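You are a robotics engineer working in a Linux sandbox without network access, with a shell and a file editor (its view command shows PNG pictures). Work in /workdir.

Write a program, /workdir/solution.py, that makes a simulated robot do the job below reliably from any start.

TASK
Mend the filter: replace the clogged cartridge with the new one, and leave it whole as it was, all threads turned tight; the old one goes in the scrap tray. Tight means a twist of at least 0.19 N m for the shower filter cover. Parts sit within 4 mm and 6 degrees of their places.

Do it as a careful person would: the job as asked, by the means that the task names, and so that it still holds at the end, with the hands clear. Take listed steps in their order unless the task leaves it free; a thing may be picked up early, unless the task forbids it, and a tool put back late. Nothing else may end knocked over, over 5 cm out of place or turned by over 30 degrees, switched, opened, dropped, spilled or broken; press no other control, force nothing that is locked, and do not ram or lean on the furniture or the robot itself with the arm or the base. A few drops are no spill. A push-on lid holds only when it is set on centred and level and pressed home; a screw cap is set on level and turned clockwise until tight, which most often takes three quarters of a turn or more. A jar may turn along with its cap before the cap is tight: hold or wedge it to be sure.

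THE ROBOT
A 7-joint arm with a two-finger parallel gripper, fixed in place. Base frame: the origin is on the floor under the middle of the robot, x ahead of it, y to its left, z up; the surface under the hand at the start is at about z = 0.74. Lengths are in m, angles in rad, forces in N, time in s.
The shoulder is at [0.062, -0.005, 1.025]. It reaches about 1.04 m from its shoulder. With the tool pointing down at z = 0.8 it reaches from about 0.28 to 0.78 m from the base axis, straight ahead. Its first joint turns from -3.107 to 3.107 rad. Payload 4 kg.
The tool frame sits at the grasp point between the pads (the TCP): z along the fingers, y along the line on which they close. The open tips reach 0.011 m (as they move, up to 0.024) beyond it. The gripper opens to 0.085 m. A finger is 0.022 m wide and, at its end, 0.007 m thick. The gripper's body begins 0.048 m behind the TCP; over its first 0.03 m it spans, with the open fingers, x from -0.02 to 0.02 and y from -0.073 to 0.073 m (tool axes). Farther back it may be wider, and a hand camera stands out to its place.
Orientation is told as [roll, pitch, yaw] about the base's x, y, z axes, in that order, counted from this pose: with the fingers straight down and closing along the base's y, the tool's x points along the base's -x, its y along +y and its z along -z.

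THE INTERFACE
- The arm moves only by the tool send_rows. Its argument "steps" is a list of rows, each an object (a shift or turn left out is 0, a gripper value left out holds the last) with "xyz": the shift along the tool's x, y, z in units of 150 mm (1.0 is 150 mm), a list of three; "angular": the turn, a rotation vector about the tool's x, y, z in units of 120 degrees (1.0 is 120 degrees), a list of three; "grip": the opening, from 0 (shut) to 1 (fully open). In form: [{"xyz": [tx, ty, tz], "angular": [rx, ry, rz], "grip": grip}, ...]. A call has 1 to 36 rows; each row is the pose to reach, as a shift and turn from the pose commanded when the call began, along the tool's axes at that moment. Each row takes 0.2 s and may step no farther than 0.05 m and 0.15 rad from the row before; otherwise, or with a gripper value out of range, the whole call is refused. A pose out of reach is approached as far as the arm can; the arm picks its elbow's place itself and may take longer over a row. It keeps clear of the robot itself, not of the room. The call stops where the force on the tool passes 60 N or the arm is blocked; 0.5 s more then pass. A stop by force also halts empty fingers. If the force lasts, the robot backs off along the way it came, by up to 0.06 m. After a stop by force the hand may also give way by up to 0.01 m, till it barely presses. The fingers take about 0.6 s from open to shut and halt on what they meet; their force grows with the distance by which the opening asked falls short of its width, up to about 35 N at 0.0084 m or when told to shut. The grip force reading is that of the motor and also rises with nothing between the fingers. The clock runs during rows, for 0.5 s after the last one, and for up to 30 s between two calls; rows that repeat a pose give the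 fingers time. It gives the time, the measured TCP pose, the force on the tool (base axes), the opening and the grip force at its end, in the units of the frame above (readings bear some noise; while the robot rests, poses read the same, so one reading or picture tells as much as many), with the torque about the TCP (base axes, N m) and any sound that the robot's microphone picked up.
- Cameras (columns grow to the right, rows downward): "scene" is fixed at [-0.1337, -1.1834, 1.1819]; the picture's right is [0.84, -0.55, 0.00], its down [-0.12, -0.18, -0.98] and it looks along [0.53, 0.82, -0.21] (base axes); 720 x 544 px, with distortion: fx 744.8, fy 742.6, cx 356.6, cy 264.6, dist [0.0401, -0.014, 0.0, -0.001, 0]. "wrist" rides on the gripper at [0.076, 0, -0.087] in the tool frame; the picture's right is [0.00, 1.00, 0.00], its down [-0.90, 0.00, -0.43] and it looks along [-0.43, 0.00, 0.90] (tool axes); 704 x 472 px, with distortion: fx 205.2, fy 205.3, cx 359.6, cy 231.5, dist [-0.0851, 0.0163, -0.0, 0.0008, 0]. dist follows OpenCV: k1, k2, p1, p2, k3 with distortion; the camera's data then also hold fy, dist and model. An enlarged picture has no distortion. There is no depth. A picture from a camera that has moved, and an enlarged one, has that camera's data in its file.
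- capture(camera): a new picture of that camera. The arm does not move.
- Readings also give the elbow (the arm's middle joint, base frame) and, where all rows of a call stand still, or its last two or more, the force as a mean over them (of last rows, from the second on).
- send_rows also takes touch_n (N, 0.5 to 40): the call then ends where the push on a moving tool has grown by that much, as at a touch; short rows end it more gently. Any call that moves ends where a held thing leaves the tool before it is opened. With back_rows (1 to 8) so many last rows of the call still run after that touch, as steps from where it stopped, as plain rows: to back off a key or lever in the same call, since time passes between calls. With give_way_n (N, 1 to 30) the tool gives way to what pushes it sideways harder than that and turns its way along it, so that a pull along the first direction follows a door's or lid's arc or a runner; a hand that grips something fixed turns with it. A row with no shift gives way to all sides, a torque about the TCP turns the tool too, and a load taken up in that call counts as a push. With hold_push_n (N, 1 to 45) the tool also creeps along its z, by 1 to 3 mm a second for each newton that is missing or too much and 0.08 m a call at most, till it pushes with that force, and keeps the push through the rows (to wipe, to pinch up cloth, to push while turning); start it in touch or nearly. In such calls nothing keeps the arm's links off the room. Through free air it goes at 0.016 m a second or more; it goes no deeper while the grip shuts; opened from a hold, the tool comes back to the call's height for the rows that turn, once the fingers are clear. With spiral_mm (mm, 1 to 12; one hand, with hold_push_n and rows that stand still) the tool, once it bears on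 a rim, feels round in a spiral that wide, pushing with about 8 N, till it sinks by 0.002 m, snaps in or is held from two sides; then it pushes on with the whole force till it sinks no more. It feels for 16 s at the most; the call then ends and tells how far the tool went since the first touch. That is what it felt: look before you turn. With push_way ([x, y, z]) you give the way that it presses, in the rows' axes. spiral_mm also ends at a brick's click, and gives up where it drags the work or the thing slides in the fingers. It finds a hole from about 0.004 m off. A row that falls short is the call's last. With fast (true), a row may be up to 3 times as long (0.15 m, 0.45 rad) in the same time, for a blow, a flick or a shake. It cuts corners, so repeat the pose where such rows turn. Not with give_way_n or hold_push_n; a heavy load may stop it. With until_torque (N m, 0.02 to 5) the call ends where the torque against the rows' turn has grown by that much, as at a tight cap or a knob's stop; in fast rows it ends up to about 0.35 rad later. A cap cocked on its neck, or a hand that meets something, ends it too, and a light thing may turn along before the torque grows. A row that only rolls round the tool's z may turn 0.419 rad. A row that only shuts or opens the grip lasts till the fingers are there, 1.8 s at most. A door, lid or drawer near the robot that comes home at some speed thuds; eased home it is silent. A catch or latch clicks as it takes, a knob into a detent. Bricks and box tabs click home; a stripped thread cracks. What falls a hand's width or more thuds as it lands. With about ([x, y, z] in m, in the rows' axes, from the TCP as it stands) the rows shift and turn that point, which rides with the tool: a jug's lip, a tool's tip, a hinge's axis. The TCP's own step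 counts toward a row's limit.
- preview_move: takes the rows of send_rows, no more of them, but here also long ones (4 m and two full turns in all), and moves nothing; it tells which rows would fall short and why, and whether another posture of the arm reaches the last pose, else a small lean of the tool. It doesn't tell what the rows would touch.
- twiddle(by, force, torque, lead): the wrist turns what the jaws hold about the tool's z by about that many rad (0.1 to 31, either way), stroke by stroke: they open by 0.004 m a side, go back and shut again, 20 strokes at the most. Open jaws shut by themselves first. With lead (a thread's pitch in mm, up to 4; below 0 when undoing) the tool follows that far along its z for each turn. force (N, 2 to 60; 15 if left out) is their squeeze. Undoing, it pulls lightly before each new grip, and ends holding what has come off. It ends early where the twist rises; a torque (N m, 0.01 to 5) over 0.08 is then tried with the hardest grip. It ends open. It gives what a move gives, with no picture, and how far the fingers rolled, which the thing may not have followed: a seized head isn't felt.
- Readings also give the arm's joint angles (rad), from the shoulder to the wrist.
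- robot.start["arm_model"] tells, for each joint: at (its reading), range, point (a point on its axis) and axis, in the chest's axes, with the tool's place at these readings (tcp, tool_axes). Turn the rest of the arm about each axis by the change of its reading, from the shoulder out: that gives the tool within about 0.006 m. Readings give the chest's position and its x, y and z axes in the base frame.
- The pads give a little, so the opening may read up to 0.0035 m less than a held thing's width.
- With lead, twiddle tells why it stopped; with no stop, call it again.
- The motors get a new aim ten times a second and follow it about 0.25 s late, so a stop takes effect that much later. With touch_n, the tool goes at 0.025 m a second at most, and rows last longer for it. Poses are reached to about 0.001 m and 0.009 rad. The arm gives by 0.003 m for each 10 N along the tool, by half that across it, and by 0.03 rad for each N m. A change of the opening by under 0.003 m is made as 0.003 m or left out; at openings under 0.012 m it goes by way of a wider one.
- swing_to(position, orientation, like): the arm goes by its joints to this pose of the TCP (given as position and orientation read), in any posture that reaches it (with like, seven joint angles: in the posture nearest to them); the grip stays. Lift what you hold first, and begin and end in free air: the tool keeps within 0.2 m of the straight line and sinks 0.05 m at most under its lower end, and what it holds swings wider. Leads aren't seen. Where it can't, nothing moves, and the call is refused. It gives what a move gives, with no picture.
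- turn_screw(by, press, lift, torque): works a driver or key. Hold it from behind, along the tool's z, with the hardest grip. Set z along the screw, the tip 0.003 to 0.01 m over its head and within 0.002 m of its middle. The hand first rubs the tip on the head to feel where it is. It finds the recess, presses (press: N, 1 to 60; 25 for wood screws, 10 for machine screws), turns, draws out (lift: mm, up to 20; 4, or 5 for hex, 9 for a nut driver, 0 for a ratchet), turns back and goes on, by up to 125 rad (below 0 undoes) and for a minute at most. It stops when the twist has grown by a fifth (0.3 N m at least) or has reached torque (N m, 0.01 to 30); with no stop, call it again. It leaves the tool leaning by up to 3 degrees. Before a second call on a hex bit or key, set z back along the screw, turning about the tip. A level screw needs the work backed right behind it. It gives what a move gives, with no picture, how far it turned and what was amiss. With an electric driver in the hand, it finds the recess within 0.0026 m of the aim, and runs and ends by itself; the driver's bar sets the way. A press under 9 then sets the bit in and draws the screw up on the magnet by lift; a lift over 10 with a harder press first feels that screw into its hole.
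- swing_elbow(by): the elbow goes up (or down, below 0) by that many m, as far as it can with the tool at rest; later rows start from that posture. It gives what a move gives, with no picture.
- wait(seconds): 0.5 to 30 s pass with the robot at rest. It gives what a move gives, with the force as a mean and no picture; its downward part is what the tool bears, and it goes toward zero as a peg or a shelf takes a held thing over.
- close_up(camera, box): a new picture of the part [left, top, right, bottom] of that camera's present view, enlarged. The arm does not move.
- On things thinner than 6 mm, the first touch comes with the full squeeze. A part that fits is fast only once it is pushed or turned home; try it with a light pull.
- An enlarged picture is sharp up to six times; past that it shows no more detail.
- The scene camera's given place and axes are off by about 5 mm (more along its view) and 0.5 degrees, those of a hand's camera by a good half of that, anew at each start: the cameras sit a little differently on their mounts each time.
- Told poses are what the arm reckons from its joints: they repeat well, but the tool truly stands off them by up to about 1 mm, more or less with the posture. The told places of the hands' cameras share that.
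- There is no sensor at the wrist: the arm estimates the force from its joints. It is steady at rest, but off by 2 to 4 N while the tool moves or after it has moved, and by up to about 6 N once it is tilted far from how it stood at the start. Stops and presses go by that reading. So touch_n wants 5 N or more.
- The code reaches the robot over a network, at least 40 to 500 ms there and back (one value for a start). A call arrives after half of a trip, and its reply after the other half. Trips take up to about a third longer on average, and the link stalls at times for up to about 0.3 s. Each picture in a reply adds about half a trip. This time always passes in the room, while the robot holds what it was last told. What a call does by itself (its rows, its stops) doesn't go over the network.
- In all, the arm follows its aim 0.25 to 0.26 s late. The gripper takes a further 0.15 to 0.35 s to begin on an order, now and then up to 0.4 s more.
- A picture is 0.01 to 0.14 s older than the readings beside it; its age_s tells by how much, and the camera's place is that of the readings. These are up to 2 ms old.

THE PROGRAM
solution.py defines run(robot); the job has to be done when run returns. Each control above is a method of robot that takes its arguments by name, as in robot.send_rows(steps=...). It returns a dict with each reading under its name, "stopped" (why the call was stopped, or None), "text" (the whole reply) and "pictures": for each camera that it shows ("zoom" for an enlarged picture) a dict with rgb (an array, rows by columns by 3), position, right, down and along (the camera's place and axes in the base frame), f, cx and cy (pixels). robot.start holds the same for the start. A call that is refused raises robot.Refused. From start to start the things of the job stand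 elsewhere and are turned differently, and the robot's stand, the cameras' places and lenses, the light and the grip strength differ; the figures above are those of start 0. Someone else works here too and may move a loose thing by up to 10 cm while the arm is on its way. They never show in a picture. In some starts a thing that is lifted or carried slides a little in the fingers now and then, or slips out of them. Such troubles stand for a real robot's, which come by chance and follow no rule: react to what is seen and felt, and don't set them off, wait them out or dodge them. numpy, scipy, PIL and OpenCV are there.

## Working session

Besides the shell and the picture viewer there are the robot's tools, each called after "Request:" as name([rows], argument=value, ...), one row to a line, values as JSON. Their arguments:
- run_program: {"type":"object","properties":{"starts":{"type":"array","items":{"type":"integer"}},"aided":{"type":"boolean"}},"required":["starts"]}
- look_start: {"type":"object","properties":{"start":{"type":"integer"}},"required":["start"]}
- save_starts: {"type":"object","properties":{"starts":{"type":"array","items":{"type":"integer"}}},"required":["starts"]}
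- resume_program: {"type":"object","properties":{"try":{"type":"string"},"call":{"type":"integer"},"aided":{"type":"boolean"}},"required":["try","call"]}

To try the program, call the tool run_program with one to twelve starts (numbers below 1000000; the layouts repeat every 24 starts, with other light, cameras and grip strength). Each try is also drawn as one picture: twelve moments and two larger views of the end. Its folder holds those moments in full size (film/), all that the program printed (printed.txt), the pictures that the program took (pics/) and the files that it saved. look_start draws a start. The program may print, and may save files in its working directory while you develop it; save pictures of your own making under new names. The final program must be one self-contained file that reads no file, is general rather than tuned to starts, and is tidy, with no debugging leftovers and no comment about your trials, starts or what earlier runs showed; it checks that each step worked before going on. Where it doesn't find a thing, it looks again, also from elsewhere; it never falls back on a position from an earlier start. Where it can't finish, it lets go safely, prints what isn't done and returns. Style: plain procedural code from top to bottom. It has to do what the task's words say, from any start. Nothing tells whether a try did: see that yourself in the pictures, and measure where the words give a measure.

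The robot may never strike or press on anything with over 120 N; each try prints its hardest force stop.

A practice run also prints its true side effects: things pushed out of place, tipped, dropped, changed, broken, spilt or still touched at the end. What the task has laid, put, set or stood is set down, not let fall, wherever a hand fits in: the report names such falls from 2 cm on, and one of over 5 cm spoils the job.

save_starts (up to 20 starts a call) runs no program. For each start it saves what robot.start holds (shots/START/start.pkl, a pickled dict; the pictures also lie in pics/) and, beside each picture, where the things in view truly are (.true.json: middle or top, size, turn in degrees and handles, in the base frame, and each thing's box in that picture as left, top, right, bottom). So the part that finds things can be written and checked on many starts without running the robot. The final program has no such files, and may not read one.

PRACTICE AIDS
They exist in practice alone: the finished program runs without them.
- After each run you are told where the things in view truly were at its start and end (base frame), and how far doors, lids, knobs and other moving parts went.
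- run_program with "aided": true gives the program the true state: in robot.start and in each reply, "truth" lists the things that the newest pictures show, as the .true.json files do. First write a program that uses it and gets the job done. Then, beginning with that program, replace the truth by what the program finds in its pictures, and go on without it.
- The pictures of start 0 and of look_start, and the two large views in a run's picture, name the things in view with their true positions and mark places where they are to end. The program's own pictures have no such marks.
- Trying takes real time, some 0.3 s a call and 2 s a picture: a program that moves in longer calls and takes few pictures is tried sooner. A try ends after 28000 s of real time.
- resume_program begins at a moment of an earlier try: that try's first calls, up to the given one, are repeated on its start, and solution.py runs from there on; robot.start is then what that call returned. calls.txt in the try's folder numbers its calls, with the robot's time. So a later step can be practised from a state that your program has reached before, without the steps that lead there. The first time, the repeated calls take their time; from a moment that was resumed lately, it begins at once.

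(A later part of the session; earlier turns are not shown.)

```bash
cd /workdir && ls && wc -l src/* && cat src/p1.py src/p2.py
```

```text
dev
pics
runs
shots
solution.py
src
start0
  133 src/p1.py
  112 src/p2.py
  191 src/p3.py
  185 src/p4.py
  171 src/p5.py
  162 src/p6.py
  246 src/p7.py
   77 src/tail.py
 1277 total
"""Mend the shower filter: swap its clogged cartridge for the new one and close it tight again.

A pose of the hand is [x, y, z, roll, pitch, yaw]. A place of a part is the middle of its top face
and the rotation from upright to how it stands. All is in the base frame, in m, rad and N.
"""
import itertools
import math
from collections import namedtuple
from types import SimpleNamespace

import cv2
import numpy as np
from scipy.optimize import least_squares
from scipy.spatial.transform import Rotation

UP = np.array([0.0, 0.0, 1.0])
UPRIGHT = np.eye(3)

# The robot.
POINTING_DOWN = np.diag([-1.0, 1.0, -1.0])
SHOULDER = np.array([0.06, 0.0, 1.025])
ARM_LENGTH = 0.73       # shoulder to wrist
HAND_LENGTH = 0.31      # wrist to TCP
PINCH = 0.013           # TCP to the spot of the pads that takes a part
FULL_OPENING = 0.085
CAMERA_OFFSET = 0.076
MOST_LEAN = math.radians(72)      # of the hand against a part that it can still stand on the bench
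EASY_YAW = -math.pi / 2
EASY_JOINTS = [0.0, 0.5, 0.0, 1.1, 0.0, 1.5, 1.57]

# The bench and the filter.
BENCH = 0.74
CLOSED_HEIGHT = BENCH + 0.129     # top of the cover when screwed down
THREAD_PITCH = 0.002
THREAD_TURNS = 3
TIGHT_TWIST = 0.45

# The map of the bench.
CELL = 0.005
MAP_CORNER = np.array([0.0, -0.7, BENCH])
MAP_SHAPE = (220, 280, 80)
GROUND = MAP_CORNER + CELL * np.moveaxis(np.indices((*MAP_SHAPE[:2], 1)), 0, -1)[:, :, 0]
CROWDING = np.array([12, 3, 1.5, 0.8, 0.4, 0.2, 0])     # cost of a gap of so many cells

Place = namedtuple("Place", "top turn score", defaults=(UPRIGHT, 0.0))
Hold = namedtuple("Hold", "part offset lean width")

arm = SimpleNamespace()
world = SimpleNamespace()


class Setback(Exception):
    """A step did not work out, and may be tried again."""


# ---------------------------------------------------------------------------------------------
# The parts

def rim(radius, height, face=0, wall=1, flutes=0.0, squareness=2):
    """A closed edge: its points, its tangents and the normals of the two faces that meet there."""
    angle = np.linspace(0, 2 * np.pi, round(2 * np.pi * radius / 0.001), endpoint=False)
    out = np.stack([np.cos(angle), np.sin(angle), 0 * angle], 1)
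    size = (radius + flutes * np.cos(12 * angle)) / np.linalg.norm(out, squareness, axis=1)
    points = out * size[:, None] + height * UP
    tangents = np.roll(points, -1, 0) - np.roll(points, 1, 0)
    return np.stack([points, tangents, wall * out, 0 * out + face * UP], 1)


def make_part(name, radius, height, rims, **details):
    """Describe a part.

    crest: how far it stands above its top face. wall: the heights between which its side is straight.
    seat: the height of its top in the filter. grips: (depth under the top, width) from above and
    from the side. lying: its tilt and the height of its top when toppled. spins: its turns about its
    own axis that look different. coolness: the range of its colour. least: the match that shows it.
    """
    part = dict(crest=0.0, wall=None, shoulder=None, grips=None, lying=None, spins=[0], coolness=(-1.0, 0.9), least=0.3)
    return SimpleNamespace(name=name, radius=radius, height=height, rims=np.concatenate(rims), **{**part, **details})


def make_cartridge(name, **details):
    rims = [rim(0.02675, 0, 1), rim(0.02675, -0.008), rim(0.02675, -0.05), rim(0.02675, -0.059, -1),
            rim(0.005, 0.008, 1)]
    return make_part(name, 0.02675, 0.059, rims, crest=0.008, wall=(0.0, -0.059), seat=BENCH + 0.091,
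                     grips=[(0.017, 0.0535), (0.022, 0.0535)], lying=(90, 0.027), **details)


OLD = make_cartridge("clogged cartridge", least=0.2)
NEW = make_cartridge("new cartridge", coolness=(0.9, 3.0))
PAD = make_part("pad", 0.0236, 0.0095, [rim(0.0236, 0, 1), rim(0.0236, -0.009, -1), rim(0.0062, 0, 1, 0)],
                seat=BENCH + 0.101, grips=[(0.0, 0.046)], coolness=(0.2, 0.9), least=0.35)
COVER = make_part("cover", 0.0373, 0.083,
                  2 * [rim(0.0193, 0, 1, flutes=0.0006), rim(0.00985, 0, 1, 0, flutes=0.0003)]
                  + [rim(0.021, -0.003, flutes=0.0007), rim(0.0373, -0.083, -1)],
                  wall=(-0.037, -0.083), shoulder=0.018, seat=CLOSED_HEIGHT + THREAD_TURNS * THREAD_PITCH,
                  grips=[(0.0085, 0.043), (0.05, 0.0745)], lying=(115, 0.02), spins=[0, 10, 20], least=0.2)
HOUSING = make_part("housing", 0.0375, 0.033, 2 * [rim(0.011, 0, 1, 0), rim(0.0158, 0, 1, 0)] + [rim(0.032, 0.0255, 1)],
                    crest=0.026)
TRAY = make_part("scrap tray", 0.09, 0.03, [rim(half, 0, 1, squareness=14) for half in (0.067, 0.07)],
                 spins=range(0, 90, 10), coolness=(0.3, 0.9))
PARTS = {part.name: part for part in (OLD, NEW, PAD, COVER, HOUSING, TRAY)}


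def spin(degrees):
    return Rotation.from_rotvec(math.radians(degrees) * UP).as_matrix()


def tilt_of(turn):
    return math.degrees(math.acos(np.clip(turn[2, 2], -1, 1)))


def is_toppled(place):
    return tilt_of(place.turn) > 45


def apart(a, b):
    """Distance seen from above."""
    return np.linalg.norm(np.asarray(a)[..., :2] - np.asarray(b)[..., :2], axis=-1)


def square(centre, half, step):
    """A level grid of points round a centre."""
    offsets = np.arange(-round(half / step), round(half / step) + 1) * step
    return centre + np.array([(x, y, 0) for x in offsets for y in offsets])


def body_points(part):
    """Points that fill the part, in its own frame."""
    rings = [rim(part.radius * share, height)[::8, 0] for share in (1.0, 0.5)
             for height in np.linspace(part.crest, -part.height, 4)]
    return np.concatenate(rings)


# ---------------------------------------------------------------------------------------------
# Moving the arm

def rotation(poses):
    return Rotation.from_euler("xyz", poses[..., 3:]).as_matrix() @ POINTING_DOWN


def bearing(points):
    return np.arctan2(points[..., 1] - SHOULDER[1], points[..., 0] - SHOULDER[0])


def poses_of(positions, axes):
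    """Poses for these positions and tool axes, with the yaw wound as the wrist can follow it."""
    angles = Rotation.from_matrix(axes @ POINTING_DOWN).as_euler("xyz")
    angles[..., 2] = bearing(positions) - (bearing(positions) - angles[..., 2]) % (2 * np.pi)
    return np.concatenate([positions, angles], -1)


def at_height(pose, z):
    return np.r_[pose[:2], z, pose[3:]]


def measured():
    pose = np.r_[arm.reading["position"], arm.reading["orientation"]]
    pose[5] += 2 * np.pi * round((arm.aim[5] - pose[5]) / (2 * np.pi))
    return pose


def rows_to(poses):
    axes = rotation(arm.aim)
    shifts = (poses[:, :3] - arm.aim[:3]) @ axes / 0.15
    turns = Rotation.from_matrix(axes.T @ rotation(poses)).as_rotvec() / math.radians(120)
    return [{"xyz": shift.tolist(), "angular": turn.tolist()} for shift, turn in zip(shifts, turns)]


def send(rows, end, **options):
    """Send rows that lead to the pose end; True if they ran through. Notices a lost hold."""
    arm.reading = arm.robot.send_rows(steps=rows, **options)
    arm.aim = np.array(end)
    complete = not arm.reading["stopped"] and "out of reach" not in arm.reading["text"]
    if not complete:
        arm.aim = measured()
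    if arm.hold and ("left the tool" in arm.reading["text"] or arm.reading["width"] < arm.hold.width - 0.01):
        part = arm.hold.part
        world.places[part.name] = Place(np.r_[held_top()[:2], BENCH + part.height])
        world.strayed.add(part.name)
        arm.hold = None
        raise Setback(f"the {part.name} slipped out of the fingers")
    return complete


def subdivide(path, step, turn):
    """Evenly paced poses along a path of poses, its first one left out."""
    legs = np.diff(path, axis=0)
    paces = np.maximum(np.linalg.norm(legs[:, :3], axis=1) / step, np.abs(legs[:, 3:]).sum(1) / turn)
    clock = np.r_[0, np.cumsum(paces + 1e-6)]
    ticks = np.linspace(0, clock[-1], math.ceil(clock[-1]) + 1)[1:]
    return np.stack([np.interp(ticks, clock, column) for column in path.T], 1)


def follow(path, step, turn=0.13, **options):
    """Go along a path, by step and turn a row, and come to rest; False if something ended it early."""
    poses = subdivide(np.vstack([arm.aim, path]), step, turn)
    poses = np.vstack([poses, poses[-1], poses[-1]])
    for chunk in np.array_split(poses, math.ceil(len(poses) / 23)):
        if not send(rows_to(chunk), chunk[-1], **options):
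            return False
    return True


def move(path, step=0.04, turn=0.13):
    if not follow(path, step, turn):
        raise Setback(f"the arm was stopped: {arm.reading['stopped'] or 'out of reach'}")


def settle(pose):
    """Come to a nearby pose in free air, and correct by the measured pose."""
    move(pose, 0.01, 0.05)
    for _ in range(2):
        error = np.abs(measured() - pose)
        if error[:3].max() < 0.0005 and error[3:].max() < 0.006:
            break
        arm.aim = measured()
        move(pose, 0.01, 0.05)


def lower(z, force):
    """Go straight down to z, but no farther than a touch of that force; True at a touch."""
    return not follow(at_height(arm.aim, z), 0.004, touch_n=force)


def set_fingers(opening):
    send([{"grip": min(opening / FULL_OPENING, 1.0)}], arm.aim)


def reachable(pose):
    poses = subdivide(np.array([arm.aim, pose]), 0.1, 0.4)
    return "would fall short" not in arm.robot.preview_move(steps=rows_to(poses))


def held_top():
    pose = measured()
    return pose[:3] + rotation(pose) @ arm.hold.offset


def take_easy_posture():
    """Swing into a posture that leaves the wrist room to turn either way."""
    arm.aim = np.array([0.5, 0.0, BENCH + 0.37, 0.0, 0.0, EASY_YAW])
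    arm.reading = arm.robot.swing_to(position=arm.aim[:3].tolist(), orientation=arm.aim[3:].tolist(), like=EASY_JOINTS)
    arm.aim = measured()
```

```bash
cd /workdir && cat src/p3.py src/p4.py
```

```text
# ---------------------------------------------------------------------------------------------
# Pictures, and matching the parts' outlines to them

def make_view(picture):
    return SimpleNamespace(eye=np.array(picture["position"]),
                           axes=np.array([picture["right"], picture["down"], picture["along"]]),
                           f=float(picture["f"]), cx=float(picture["cx"]), cy=float(picture["cy"]),
                           light=np.log(picture["rgb"].astype(np.float32) + 12), edges={})


def enlarge(box):
    height, width = world.lens["rgb"].shape[:2]
    box = np.clip(box, 0, [width, height, width, height]).astype(int).tolist()
    return make_view(arm.robot.close_up(camera="wrist", box=box)["pictures"]["zoom"])


def look_wide():
    x, y = world.lens["cx"], world.lens["cy"]
    return enlarge([x - 200, y - 200, x + 200, y + 68])


def look_at(point, half=0.055):
    """An enlarged picture that shows at least so far round the point."""
    pose, lens = measured(), world.lens
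    ray = world.camera_axes @ ((point - pose[:3]) @ rotation(pose) - world.camera_eye)
    flat = ray[:2] / ray[2]
    spread = flat @ flat
    middle = flat * (1 + lens["dist"][0] * spread + lens["dist"][1] * spread ** 2) * lens["f"] + (lens["cx"], lens["cy"])
    size = np.array([1.4, 1.0]) * half * lens["f"] / ray[2]
    return enlarge(np.r_[middle - size, middle + size])


def camera(view, mount=None):
    """The camera's place and axes, corrected for how it sits on its mount."""
    mount = world.mount if mount is None else mount
    return view.eye + mount[:3] @ view.axes, Rotation.from_rotvec(mount[3:]).as_matrix() @ view.axes


def pixels(view, x, y, z):
    """The columns and rows at which rays in the camera's axes show."""
    scale = view.f / np.maximum(z, 1e-3)
    return x * scale + view.cx, y * scale + view.cy


def project(view, points, mount=None):
    eye, axes = camera(view, mount)
    return np.array(pixels(view, *np.moveaxis((points - eye) @ axes.T, -1, 0)))


def in_picture(view, where):
    (column, row), (height, width) = where, view.light.shape[:2]
    return (column > 0) & (column < width - 1) & (row > 0) & (row < height - 1)


def sample(image, where):
    return cv2.remap(image, *(np.asarray(index, np.float32) for index in where), cv2.INTER_LINEAR)


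def tint(view, points):
    """Blue against red at a 2-D array of points; NaN where the picture does not show them."""
    where = project(view, points)
    image = cv2.GaussianBlur(view.light[..., 2] - view.light[..., 0], (0, 0), 1.5)
    return np.where(in_picture(view, where), sample(image, where), np.nan)


def edge_field(view, blur):
    """Edge strength (0 to 1) along the doubled edge direction, at a blur given in pixels."""
    blur = max(1.0, 2 ** (round(2 * math.log2(blur)) / 2))
    if blur not in view.edges:
        smooth = cv2.GaussianBlur(view.light, (0, 0), blur)
        gx, gy = (cv2.Sobel(smooth, -1, *way, scale=blur / 8) for way in ((1, 0), (0, 1)))
        field = np.dstack([(gx * gx - gy * gy).mean(2), (2 * gx * gy).mean(2)])
        window = np.ones((2 * round(1.5 * blur) + 1,) * 2, np.uint8)
        peak = cv2.dilate(np.hypot(field[..., 0], field[..., 1]), window)
        view.edges[blur] = field / (peak + 0.03 ** 2)[..., None]
    return view.edges[blur]


def outline(part, eyes, stride):
    """The part's edges as seen from eyes in its own frame: rays, tangents and which of them show."""
    points, tangents, wall, face = part.rims[::stride].transpose(1, 0, 2)
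    faces_eye = [eyes @ normals.T > (points * normals).sum(1) for normals in (wall, face)]
    pieces = [(points - eyes[:, None], tangents, faces_eye[0] | faces_eye[1])]
    if part.wall:
        heights = np.arange(part.wall[1], part.wall[0], 0.001 * stride)[:, None] * UP
        aside = np.hypot(eyes[:, :1], eyes[:, 1:2]) + 1e-6
        for side in (-1, 1):
            angle = np.arctan2(eyes[:, 1:2], eyes[:, :1]) + side * np.arccos(np.minimum(part.radius / aside, 1))
            rays = part.radius * np.dstack([np.cos(angle), np.sin(angle), 0 * angle]) - eyes[:, None] + heights
            pieces.append((rays, 0 * heights + UP, np.broadcast_to(aside > 1.5 * part.radius, rays.shape[:2])))
    if part.shoulder:
        points, tangents, out, _ = rim(part.radius, part.wall[0])[::stride].transpose(1, 0, 2)
        to_eye = eyes[:, None] - (points - part.shoulder * out)
        across, above = np.einsum("npk,pk->np", to_eye, out), to_eye[..., 2]
        slope = np.arctan2(above, across) - np.arccos(np.minimum(part.shoulder / np.hypot(across, above), 1))
        normals = np.cos(slope)[..., None] * out + np.sin(slope)[..., None] * UP
        pieces.append((part.shoulder * normals - to_eye, tangents, (slope > 0) & (slope < 0.6)))
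    rays, tangents, shown = zip(*pieces)
    return np.concatenate(rays, 1, dtype=np.float32), np.concatenate(tangents, dtype=np.float32), np.concatenate(shown, 1)


def match(part, views, tops, turns, blur):
    """How well (up to 1) the pictures' edges agree with the part at each of these places."""
    turns = np.broadcast_to(turns, (len(tops), 3, 3))
    if len(tops) > 300:
        return np.concatenate([match(part, views, tops[i:i + 300], turns[i:i + 300], blur)
                               for i in range(0, len(tops), 300)])
    total, count = 0, 0
    for view in views:
        eye, axes = camera(view)
        rays, tangents, shown = outline(part, ((eye - tops)[:, None] @ turns)[:, 0], math.ceil(blur / 0.0004))
        to_camera = (axes @ turns).astype(np.float32)
        x, y, z = (to_camera @ rays.transpose(0, 2, 1)).transpose(1, 0, 2)
        along_x, along_y, along_z = (to_camera @ tangents.T).transpose(1, 0, 2)
        where = pixels(view, x, y, z)
        share = shown & in_picture(view, where)
        field = sample(edge_field(view, blur * view.f / np.linalg.norm(tops.mean(0) - eye)), where)
        u, v = along_y * z - along_z * y, along_z * x - along_x * z
        agreement = (field[..., 0] * (u * u - v * v) + field[..., 1] * 2 * u * v) / (u * u + v * v + 1e-30)
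        length = np.maximum(shown.sum(1), 1)
        total += (agreement * share).sum(1) / length
        count += share.sum(1) / length
    return total / np.maximum(count, min(len(views), 1.5))


def shifts(*ways):
    return [np.r_[way, 0, 0, 0] for way in ways]


def swivels(*axes):
    return [np.r_[0, 0, 0, axis] for axis in axes]


def refine(part, views, place, freedoms, step=0.001):
    """Climb to the best match, with ever finer steps in the given freedoms."""
    top, turn = place.top, place.turn
    if len(part.spins) > 1:
        freedoms = freedoms + swivels(turn[:, 2])
    moves = np.array(list(itertools.product((0, -1, 1), repeat=len(freedoms))))
    moves = moves[np.abs(moves).sum(1) <= 3] @ np.array(freedoms)
    for _ in range(50):
        tops = top + moves[:, :3] * step
        turns = Rotation.from_rotvec(moves[:, 3:] * step / max(part.radius, 0.025)).as_matrix() @ turn
        scores = match(part, views, tops, turns, max(0.75 * step, 0.0004))
        best = scores.argmax()
        top, turn = tops[best], turns[best]
        if best == 0:
            step /= 2
            if step < 0.0001:
                break
    return Place(top, turn, scores[best])


def best_of(places):
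    return max(places, key=lambda place: place.score)


def locate(part, views, guess, half=0.016):
    """The best place near the guess, at its height and with its tilt."""
    tops = square(guess.top, half, 0.002)
    starts = []
    for turn in (guess.turn @ spin(degrees) for degrees in part.spins):
        scores = match(part, views, tops, turn, 0.0015)
        starts.append(Place(tops[scores.argmax()], turn, scores.max()))
    starts.sort(key=lambda place: -place.score)
    return best_of(refine(part, views, start, shifts(*UPRIGHT[:2])) for start in starts[:3])


def right_colour(part, views, place):
    ring = place.top + rim(0.6 * part.radius, -0.003)[:, 0] @ place.turn.T
    tints = np.concatenate([tint(view, ring[None])[0] for view in views])
    tints = tints[np.isfinite(tints)]
    return len(tints) > 0 and part.coolness[0] < np.percentile(tints, 70) - world.wood_tint < part.coolness[1]


def is_shown(part, views, place):
    return place.score > part.least and right_colour(part, views, place)


def scan(part, views, spots, height, turns):
    """The few best separate places, out of these spots of the bench and these turns."""
    tops = np.c_[spots[:, :2], np.full(len(spots), height)]
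    scores = np.array([match(part, views, tops, turn, 0.002) for turn in turns])
    places = []
    while len(places) < 4 and scores.max() > 0:
        turn, spot = np.unravel_index(scores.argmax(), scores.shape)
        places.append(refine(part, views, Place(tops[spot], turns[turn]), shifts(*UPRIGHT[:2]) + swivels(UP), 0.002))
        scores[:, apart(tops, tops[spot]) < 0.02] = 0
    return sorted((place for place in places if right_colour(part, views, place)), key=lambda place: -place.score)


# ---------------------------------------------------------------------------------------------
# The map of the bench, and planning poses and ways on it

def cells_of(points):
    cells = np.clip(np.rint((points - MAP_CORNER) / CELL), 0, np.array(MAP_SHAPE) - 1).astype(int)
    return cells[..., 0], cells[..., 1], cells[..., 2]


def footprint(part, place):
    """The cells that the part covers, and how high it stands."""
    points = place.top + part.rims[:, 0] @ place.turn.T
    i, j, _ = cells_of(points)
    covered = np.zeros(MAP_SHAPE[:2], np.uint8)
    cv2.fillConvexPoly(covered, cv2.convexHull(np.c_[j, i].astype(np.int32)), 1)
    return covered, points[:, 2].max()


def widen(image, cells):
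    return cv2.dilate(image, cv2.getStructuringElement(cv2.MORPH_ELLIPSE, (2 * cells + 1,) * 2))


def map_bench(views):
    """Find the bench's front edge, the wall, and what stands on the bench besides the parts.

    Where no picture shows wood, something stands. It is taken to rise as steeply as the leaflet.
    """
    centre = world.places[HOUSING.name].top
    xs, near = GROUND[:, 0, 0], np.abs(GROUND[0, :, 1] - centre[1] - 0.1) < 0.3
    tints = np.array([tint(view, GROUND) for view in views])
    wood = (tints - world.wood_tint < 0.22).any(0)
    steps = [np.abs(np.gradient(sample(view.light.mean(2), project(view, GROUND)), axis=0)) for view in views]
    steps = np.where(np.isfinite(tints), steps, 0).sum(0) / np.maximum(np.isfinite(tints).sum(0), 1)
    world.front = xs[(np.percentile(steps[:, near], 30, axis=1) * (np.abs(centre[0] - xs - 0.18) < 0.12)).argmax()]
    wall = xs[wood[:, near].mean(1) > 0.15].max() + CELL

    block = apart(GROUND, centre) < 0.057
    known = sum(widen(footprint(PARTS[name], place)[0], 3) for name, place in world.places.items()) > 0
    taken = ~(wood | known | block) & (GROUND[..., 0] > world.front + 0.02)
    taken = cv2.morphologyEx(taken.astype(np.uint8), cv2.MORPH_OPEN, np.ones((3, 3), np.uint8))
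    depth = np.zeros(taken.shape, np.float32)
    for i in range(1, len(xs)):
        depth[i] = taken[i] * (depth[i - 1] + CELL)
    depth = taken * cv2.dilate(depth, np.ones((1, 13), np.uint8))
    world.fixtures = np.where(taken, BENCH + np.minimum(1.6 * depth, 0.28), block * (BENCH + 0.027)).astype(np.float32)
    world.fixtures[xs > wall] = 3.0


def height_map(without=None):
    """How high things stand over each cell; zero where the bench is bare."""
    heights = world.fixtures.copy()
    for name, place in world.places.items():
        if PARTS[name] is not without:
            covered, height = footprint(PARTS[name], place)
            heights = np.maximum(heights, covered * np.float32(height))
    return heights


def gap_map(without=None):
    """For each point of the space over the bench, the gap to the nearest thing, in cells."""
    heights, levels = height_map(without), BENCH + CELL * np.arange(MAP_SHAPE[2])
    gaps = np.zeros(MAP_SHAPE, np.uint8)
    for cells in range(len(CROWDING) - 1):
        gaps += levels > widen(heights, cells)[..., None] + cells * CELL
    return gaps


def hand_points(opening):
    """Points in the tool frame that fill the hand, box by box."""
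    half = opening / 2
    fingers = [((-0.011, 0.011), (half, half + 0.009), (0.005, 0.021)),
               ((-0.013, 0.013), (half, half + 0.016), (-0.02, 0.005)),
               ((-0.018, 0.018), (half, min(half + 0.033, 0.073)), (-0.048, -0.02)),
               ((-0.02, 0.02), (0.025, 0.073), (-0.09, -0.048))]
    boxes = fingers + [(x, (-y[1], -y[0]), z) for x, y, z in fingers] + [
        ((0.04, 0.099), (-0.02, 0.02), (-0.122, -0.083)),
        ((-0.056, -0.02), (-0.018, 0.018), (-0.128, -0.083)),
        ((0.03, 0.078), (-0.046, 0.046), (-0.175, -0.135)),
        ((-0.038, 0.038), (-0.038, 0.038), (-0.26, -0.1)),
        ((-0.05, 0.05), (-0.05, 0.05), (-0.36, -0.26))]
    return np.array([list(itertools.product(*(np.linspace(*span, 3) for span in box))) for box in boxes])


def stretch(poses):
    """How much farther from the shoulder the wrist would be than the arm is long."""
    wrists = poses[:, :3] - HAND_LENGTH * rotation(poses)[:, :, 2]
    return np.linalg.norm(wrists - SHOULDER, axis=1) - ARM_LENGTH


def awkwardness(poses, opening, gaps):
    """The cost of each pose: for nearness to things, a stretched arm, and a leaning or twisted wrist."""
    axes, hand = rotation(poses), hand_points(opening)
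    points = (poses[:, None, :3] + hand.reshape(-1, 3) @ axes.transpose(0, 2, 1)).reshape(-1, *hand.shape)
    crowding = CROWDING[gaps[cells_of(points)].min(2)].sum(1)
    scraping = np.maximum(BENCH + 0.001 - points[..., 2].min((1, 2)), 0) / 0.0003
    stretching = (np.maximum(stretch(poses + np.r_[0.06 * UP, 0, 0, 0]) + 0.015, 0) / 0.006) ** 2
    leaning = np.arccos(np.clip(-axes[:, 2, 2], -1, 1))
    twist = np.abs(poses[:, 5] - bearing(poses) + np.pi)
    twisting = 0.4 * np.abs(poses[:, 5] - EASY_YAW) + 20 * np.maximum(twist - 2.9, 0)
    return crowding + scraping + stretching + 2 * leaning + 2 * leaning ** 3 + twisting


def cheapest(poses, costs):
    """The index of the cheapest pose that the arm can reach."""
    for index in np.argsort(costs)[:25]:
        if reachable(poses[index]):
            return index
    raise Setback("the arm cannot reach there")


def tool_axes(lean):
    """The tool's axes at every yaw, with the jaws level and the fingers leaning by that angle."""
    return rotation(np.array([(0, 0, 0, 0, lean, yaw) for yaw in np.radians(range(0, 360, 15))]))


def set_down_options(hold, targets, gaps):
    """Poses that stand the held part upright on targets (x, y, z, cost); their costs and targets."""
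    axes = tool_axes(hold.lean)
    targets = np.repeat(targets, len(axes), 0)
    axes = np.tile(axes, (len(targets) // len(axes), 1, 1))
    poses = poses_of(targets[:, :3] - axes @ hold.offset, axes)
    return poses, awkwardness(poses, hold.width + 0.018, gaps) + targets[:, 3], targets[:, :3]


def plan_grip(part, place, targets):
    """A pose to take the part in, chosen so that it can be stood on one of the targets if at all."""
    axis, gaps = place.turn[:, 2], gap_map(without=part)
    turn = Rotation.from_euler("yz", [math.radians(tilt_of(place.turn)), math.atan2(axis[1], axis[0])]).as_matrix()
    widest, (depth, width) = (140, part.grips[-1]) if is_toppled(place) else (20, part.grips[0])
    poses, costs, holds = [], [], []
    for lean in np.radians(range(-widest, widest + 1, 5)):
        offset = PINCH * UP + depth * tool_axes(lean)[0, 2]
        hold, axes = Hold(part, offset, lean, width), turn @ tool_axes(lean)
        onward = set_down_options(hold, targets, gaps)[1].min() if abs(lean) < MOST_LEAN else 14
        poses.append(poses_of(place.top - axes @ offset, axes))
        costs.append(awkwardness(poses[-1], width + 0.018, gaps) + onward)
        holds += [hold] * len(axes)
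    poses = np.concatenate(poses)
    best = cheapest(poses, np.concatenate(costs))
    return poses[best], holds[best]


def parking_spots(part):
    """Free spots near the filter, away from the bench's edge and from the other parts' ways."""
    centre = world.places[HOUSING.name].top
    spots = square(np.r_[centre[:2], BENCH + part.height], 0.3, 0.015)
    bare = (height_map(without=part) == 0) & (GROUND[..., 0] > world.front)
    gap = cv2.distanceTransform(bare.astype(np.uint8), cv2.DIST_L2, 5)[cells_of(spots)[:2]] * CELL - part.radius
    costs = apart(spots, centre) / 0.04 + (np.maximum(0.055 - gap, 0) / 0.01) ** 2
    costs += (np.maximum(world.front + 0.11 - spots[:, 0], 0) / 0.02) ** 2
    costs += (np.maximum(apart(spots, SHOULDER) - 0.68, 0) / 0.01) ** 2
    for name, place in world.places.items():
        if name != part.name and apart(place.top, centre) > 0.05:
            lane = apart(spots[:, None], np.linspace(centre, place.top, 30)).min(1)
            costs += (np.maximum(part.radius + 0.045 - lane, 0) / 0.02) ** 2
    return np.c_[spots, costs][np.argsort(costs)[:40]]


def way_to(goal, bend, points, heights):
    """A path to the goal, bent aside and raised over the heights; and its cost."""
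    middle = (arm.aim + goal) / 2 + np.r_[bend, 0, 0, 0]
    path = np.vstack([arm.aim, subdivide(np.array([arm.aim, middle, goal]), 0.008, 0.06)])
    where = path[:, None, :3] + points @ rotation(path).transpose(0, 2, 1)
    rise = heights[cells_of(where)[:2]] - where[..., 2]
    at_wall = rise > 1
    needed = path[:, 2] + np.where(at_wall, 0, rise).max(1).clip(0)
    steps = np.arange(len(path))
    path[:, 2] = (needed - 0.012 * np.abs(steps[:, None] - steps)).max(1)
    length = np.linalg.norm(np.diff(path[:, :3], axis=0), axis=1).sum()
    return path, length + 0.02 * at_wall.sum() + 10 * stretch(path).clip(0).sum()


def travel(goal):
    """Go up, then over or round what is in the way, to the goal or as low over it as is clear."""
    points = hand_points(arm.reading["width"]).reshape(-1, 3)
    floor, step, turn = BENCH + 0.1, 0.04, 0.13
    if arm.hold:
        body = arm.hold.offset + body_points(arm.hold.part) @ tool_axes(arm.hold.lean)[0]
        points, floor, step, turn = np.vstack([points, body]), BENCH + 0.038, 0.014, 0.09
    heights = np.maximum(widen(height_map(), 2) + 0.01, floor)
    path, _ = min((way_to(goal, bend, points, heights) for bend in square(0, 0.1, 0.05)), key=lambda way: way[1])
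    if path[0, 2] > arm.aim[2] + 0.001:
        move(path[0], step / 2)
    move(path, step, turn)
```

```bash
cd /workdir && cat src/p5.py src/p6.py
```

```text
# ---------------------------------------------------------------------------------------------
# Finding things

def wide_views(x, ys):
    """Pictures from high above these spots, or as near to them as the arm reaches."""
    views = []
    for y in ys:
        spot = np.array([x, y]) - SHOULDER[:2]
        spot = SHOULDER[:2] + spot * min(1.0, 0.605 / np.linalg.norm(spot))
        pose = np.r_[spot, BENCH + 0.37, 0.0, 0.0, EASY_YAW]
        if world.fixtures is None:
            move(pose)
        else:
            travel(pose)
        views.append(look_wide())
    return views


def sweep(x=0.58):
    """Pictures from high above, along the whole bench."""
    return wide_views(x, (0.26, 0.07, -0.12, -0.31))


def bench_spots(centre=(0.64, 0.05), half=0.5):
    """Spots round the centre where a part could stand and be reached."""
    spots = square(np.r_[centre[:2], BENCH], half, 0.004)
    spots = spots[(spots[:, 0] > world.front) & (apart(spots, SHOULDER) < 0.85)]
    if world.fixtures is not None:
        spots = spots[world.fixtures[cells_of(spots)[:2]] < BENCH + 0.04]
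    return spots


def scan_upright(part, views, spots, height=None):
    return scan(part, views, spots, height or BENCH + part.height, [spin(degrees) for degrees in part.spins[::2]])


def hover_view(point, back, half, yaws=None):
    """A picture of the point from near above, with the fingers held back from it by that much."""
    axes = np.concatenate([tool_axes(lean) for lean in np.radians([0, -15, 15])])
    poses = poses_of(point + 0.07 * UP - back * axes[:, :, 0] * (1, 1, 0), axes)
    costs = awkwardness(poses, arm.reading["width"], gap_map())
    if yaws is not None:
        costs += 3 * np.abs(poses[:, 5] - yaws)
    travel(poses[cheapest(poses, costs)])
    return look_at(point - 0.01 * UP, half)


def inspect(part, guess):
    """Look at the guessed place from two sides; the part's exact place, or None if it is not there."""
    half = part.radius + (0.06 if is_toppled(guess) else 0.03)
    views = [hover_view(guess.top + part.crest * UP, back, half) for back in (CAMERA_OFFSET, 0.0)]
    return fit(part, views, guess)


def fit(part, views, guess):
    """The part's place near the guess, taken as level unless the pictures clearly say otherwise."""
    level = locate(part, views, guess)
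    level = refine(part, views, level, shifts(*UPRIGHT))
    free = best_of(refine(part, views, level, shifts(*UPRIGHT) + swivels(*level.turn.T[:2]), step) for step in (0.001, 0.003))
    place = free if free.score > 1.25 * level.score or tilt_of(level.turn) > 1 else level
    return place if is_shown(part, views, place) else None


def unexplained(part, places):
    """Those of the places that no other known thing stands in."""
    others = [place for name, place in world.places.items()
              if name != part.name and name not in world.strayed and TRAY.name not in (name, part.name)]
    return [place for place in places
            if all(apart(place.top, other.top) > 0.03 or place.top[2] > other.top[2] + 0.006 for other in others)]


def search(part, views, spots):
    """The likeliest places of a part that may stand or lie anywhere on these spots, or on the filter."""
    places = scan_upright(part, views, spots)
    if part.lying:
        tilt, height = part.lying
        turns = Rotation.from_euler("yz", [(tilt, way) for way in range(0, 360, 15)], degrees=True).as_matrix()
        places += scan(part, views, spots[::2], BENCH + height, turns)
    if part.grips:
        leans = [(0, 0)] + [(tilt, way) for tilt in (15, 30) for way in range(0, 360, 45)]
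        turns = Rotation.from_euler("yz", leans, degrees=True).as_matrix()
        for rise in (0.0, 0.009, 0.018, 0.027):
            places += scan(part, views, square(world.places[HOUSING.name].top, 0.04, 0.004), part.seat + rise, turns)[:1]
    return sorted(unexplained(part, places), key=lambda place: -place.score)[:3]


def guesses(part):
    """Where to look for the part: where it was, then round about there, then on the whole bench."""
    last = world.places[part.name]
    if part.name not in world.strayed:
        yield last
    x, y = np.clip(last.top[0], 0.5, 0.64), np.clip(last.top[1], -0.2, 0.25)
    yield from search(part, wide_views(x, (y + 0.04, y - 0.17)), bench_spots(last.top, 0.16))
    yield from search(part, sweep(), bench_spots())


def find(part):
    for guess in guesses(part):
        place = inspect(part, guess)
        if place and unexplained(part, [place]):
            world.places[part.name] = place
            world.strayed.discard(part.name)
            return place
    raise Setback(f"the {part.name} is not to be seen")


def calibrate(part):
    """Work out how the camera sits on its mount, from views of one part at a known height."""
    top = world.places[part.name].top
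    stands = [(CAMERA_OFFSET, -90), (0.0, -150), (0.0, -90), (0.0, -30)]
    views = [hover_view(top + part.crest * UP, back, 0.06, math.radians(yaw)) for back, yaw in stands]

    def misfit(values, marks):
        point = np.r_[values[6:], top[2]]
        errors = [(project(view, point, values[:6]) - mark) / view.f * np.linalg.norm(point - view.eye) / 0.0003
                  for view, mark in zip(views, marks)]
        return np.concatenate(errors + [values[:3] / 0.003, values[3:6] / 0.005])

    for half in (0.016, 0.006):
        marks = [project(view, locate(part, [view], Place(top), half).top) for view in views]
        values = least_squares(misfit, np.r_[world.mount, top[:2]], loss="soft_l1", x_scale=0.001, args=[marks]).x
        world.mount, top = values[:6], np.r_[values[6:], top[2]]
    place = locate(part, views, Place(top), 0.002)
    if not is_shown(part, views, place):
        world.mount = np.zeros(6)
        raise Setback(f"the {part.name} is not where it seemed to be")
    world.places[part.name] = place
    return place


def survey():
    """Find the closed filter, the new cartridge and the tray, and map the bench."""
    world.places, world.fixtures, world.front = {}, None, 0.4
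    move(at_height(arm.aim, BENCH + 0.37))
    views = sweep(next(world.sweep_lines))
    middle = square(np.array([0.64, 0.0, BENCH]), 0.12, 0.01)[None]
    world.wood_tint = np.nanpercentile([tint(view, middle * (1, 3, 1)) for view in views], 30)
    for part, height in ((COVER, CLOSED_HEIGHT), (NEW, None), (TRAY, None)):
        places = scan_upright(part, views, bench_spots(), height)
        if not places or places[0].score < part.least:
            raise Setback(f"the {part.name} is not to be seen")
        world.places[part.name] = places[0]
    world.places[HOUSING.name] = Place(np.r_[world.places[COVER.name].top[:2], BENCH + HOUSING.height])
    map_bench(views)
    axis = calibrate(COVER).top[:2]
    for part, height in ((HOUSING, BENCH + HOUSING.height), (OLD, OLD.seat), (PAD, PAD.seat)):
        world.places[part.name] = Place(np.r_[axis, height])


def look_round():
    """Follow the loose things on the bench, as someone may have moved them."""
    centre = world.places[HOUSING.name].top
    views = wide_views(0.58, (centre[1] + 0.16, centre[1] - 0.2))
    for part in (TRAY, NEW, COVER, PAD):
        last = world.places.get(part.name)
        if last and not on_filter(last) and tilt_of(last.turn) < 10 and part.name not in world.strayed:
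            here = locate(part, views, last, 0.006)
            places = unexplained(part, scan_upright(part, views, bench_spots(last.top, 0.11)))
            if places and places[0].score > max(part.least, 1.5 * here.score):
                world.places[part.name] = places[0]


def on_filter(place):
    return apart(place.top, world.places[HOUSING.name].top) < 0.045 and place.top[2] > BENCH + 0.06


def is_seated(part, place):
    centred = apart(place.top, world.places[HOUSING.name].top) < 0.004
    return centred and abs(place.top[2] - part.seat) < 0.0025 and tilt_of(place.turn) < 5


# ---------------------------------------------------------------------------------------------
# Taking and setting down

def close_on(part, width):
    set_fingers(0.0)
    if abs(arm.reading["width"] - width) > 0.005:
        raise Setback(f"the fingers did not close on the {part.name}")


def reach_down(pose):
    """From straight above, go down to the pose with open fingers."""
    settle(at_height(pose, arm.aim[2]))
    if lower(pose[2], 10) and measured()[2] > pose[2] + 0.003:
        raise Setback("the open fingers met something")


def take(part, place, targets):
    """Grip the part at its place, after a last look that it is still there."""
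    pose, hold = plan_grip(part, place, targets)
    set_fingers(hold.width + 0.018)
    travel(pose)
    seen = locate(part, [look_at(place.top, part.radius + 0.03)], place, 0.002)
    if seen.score < 0.7 * part.least or apart(seen.top, place.top) > 0.004:
        if apart(find(part).top, place.top) > 0.004:
            raise Setback(f"the {part.name} has moved")
        travel(pose)
    reach_down(pose)
    close_on(part, hold.width)
    arm.hold = hold._replace(width=arm.reading["width"])
    del world.places[part.name]


def held_place():
    return Place(held_top(), rotation(measured()) @ tool_axes(arm.hold.lean)[0].T)


def gauge_hold():
    """See how the part sits between the fingers, as it may have slid or swung."""
    part, pose, expected = arm.hold.part, measured(), held_place()
    axes = rotation(pose)
    pinch = pose[:3] + PINCH * axes[:, 2]
    views = [look_at(expected.top - 0.3 * part.height * expected.turn[:, 2])]
    slides = square(0, 0.014, 0.002) @ axes.T[[0, 2, 1]]
    shifted = []
    for swing in Rotation.from_rotvec(np.outer(np.radians(range(-70, 71, 5)), axes[:, 1])).as_matrix():
        tops = pinch + swing @ (expected.top - pinch) + slides
        scores = match(part, views, tops, swing @ expected.turn, 0.0015)
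        shifted.append(Place(tops[scores.argmax()], swing @ expected.turn, scores.max()))
    freedoms = shifts(*axes.T) + swivels(axes[:, 1])
    same, other = (best_of(refine(part, views, start._replace(turn=start.turn @ spin(degrees)), freedoms)
                           for degrees in part.spins) for start in (expected, best_of(shifted)))
    place = other if other.score > 1.2 * same.score else same
    if place.score > part.least:
        up = place.turn[:, 2] @ axes
        arm.hold = arm.hold._replace(offset=(place.top - pose[:3]) @ axes, lean=math.atan2(up[0], -up[2]))
    return place


def lift():
    travel(arm.aim)
    gauge_hold()


def carry(targets):
    """Bring the held part upright over the best of the targets; that target."""
    poses, costs, tops = set_down_options(arm.hold, targets, gap_map())
    best = cheapest(poses, costs)
    travel(poses[best])
    return tops[best]


def set_down(top, force=5):
    """Line the held part up over its target and lower it there till it touches."""
    gauge_hold()
    pose = np.r_[0, 0, 0, 0, arm.hold.lean, arm.aim[5]]
    pose[:3] = top - rotation(pose) @ arm.hold.offset
    settle(at_height(pose, max(arm.aim[2], pose[2] + 0.012)))
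    if not lower(pose[2] - 0.01, force):
        raise Setback(f"nothing bears the {arm.hold.part.name}")
    return pose


def feel_into_seat(pose):
    """If the held part bears on a rim, feel round for the seat and go on down."""
    if measured()[2] > pose[2] + 0.004:
        down = (-UP @ rotation(arm.aim)).tolist()
        send([{}] * 2, arm.aim, hold_push_n=8, spiral_mm=4, push_way=down)
        arm.aim = measured()
    if measured()[2] > pose[2] + 0.004:
        lower(pose[2] - 0.01, 5)


def release():
    world.places[arm.hold.part.name] = held_place()
    width, arm.hold = arm.hold.width, None
    set_fingers(width + 0.018)
    travel(arm.aim)


def let_go(pose):
    """Release the part, if it has come down as far as this pose would have it."""
    if measured()[2] > pose[2] + 0.005:
        raise Setback(f"the {arm.hold.part.name} did not come down to its place")
    release()


def lay_down():
    """Lay the held part on a free spot as it lies in the hand, with its top towards the robot."""
    part, place, pose = arm.hold.part, held_place(), measured()
    body = place.top + body_points(part) @ place.turn.T
    grip = pose[:3] - np.r_[body[:, :2].mean(0), body[:, 2].min() - BENCH]
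    spots = parking_spots(part)
    poses, costs = [], []
    for turn in map(spin, range(0, 360, 20)):
        axes = np.broadcast_to(turn @ rotation(pose), (len(spots), 3, 3))
        poses.append(poses_of(spots[:, :3] * (1, 1, 0) + turn @ grip, axes))
        costs.append(spots[:, 3] + 5 * (turn @ place.turn)[0, 2])
    poses = np.concatenate(poses)
    pose = poses[cheapest(poses, np.concatenate(costs) + awkwardness(poses, FULL_OPENING, gap_map()))]
    travel(pose)
    if not lower(pose[2] - 0.03, 5):
        raise Setback(f"nothing bears the {part.name}")
    release()
    world.strayed.add(part.name)


def park():
    """Lift the held part and stand it on a free spot, or lay it there if the hold allows no more."""
    lift()
    if abs(arm.hold.lean) < MOST_LEAN + 0.05:
        let_go(set_down(carry(parking_spots(arm.hold.part))))
    else:
        lay_down()


def find_standing(part):
    """Find the part, and stand it up first if it has toppled."""
    for _ in range(4):
        place = find(part)
        if not is_toppled(place):
            return place
        take(part, place, parking_spots(part))
        park()
    raise Setback(f"the {part.name} does not stay upright")


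def pry_pad():
    """Peel the gripped pad off its spigot, pressing on its edge so that the cartridge stays down."""
    move(at_height(arm.aim, arm.aim[2] - 0.007), 0.002)
    start = arm.aim
    side = rotation(start)[:, 1]
    pivot = held_top() * (1, 1, 0) - PAD.radius * side + (OLD.seat - 0.007) * UP
    path = []
    for angle in np.radians([5, 10, 15, 20]):
        roll = Rotation.from_rotvec(angle * np.cross(side, UP)).as_matrix()
        position = pivot + roll @ (start[:3] - pivot) + min(0.017 * angle, 0.003) * side
        path.append(poses_of(position, roll @ rotation(start)))
    move(path, 0.02, 0.02)
    move(at_height(arm.aim, arm.aim[2] + 0.018), 0.003)
    move(at_height(start, start[2] + 0.037), 0.01, 0.07)
```

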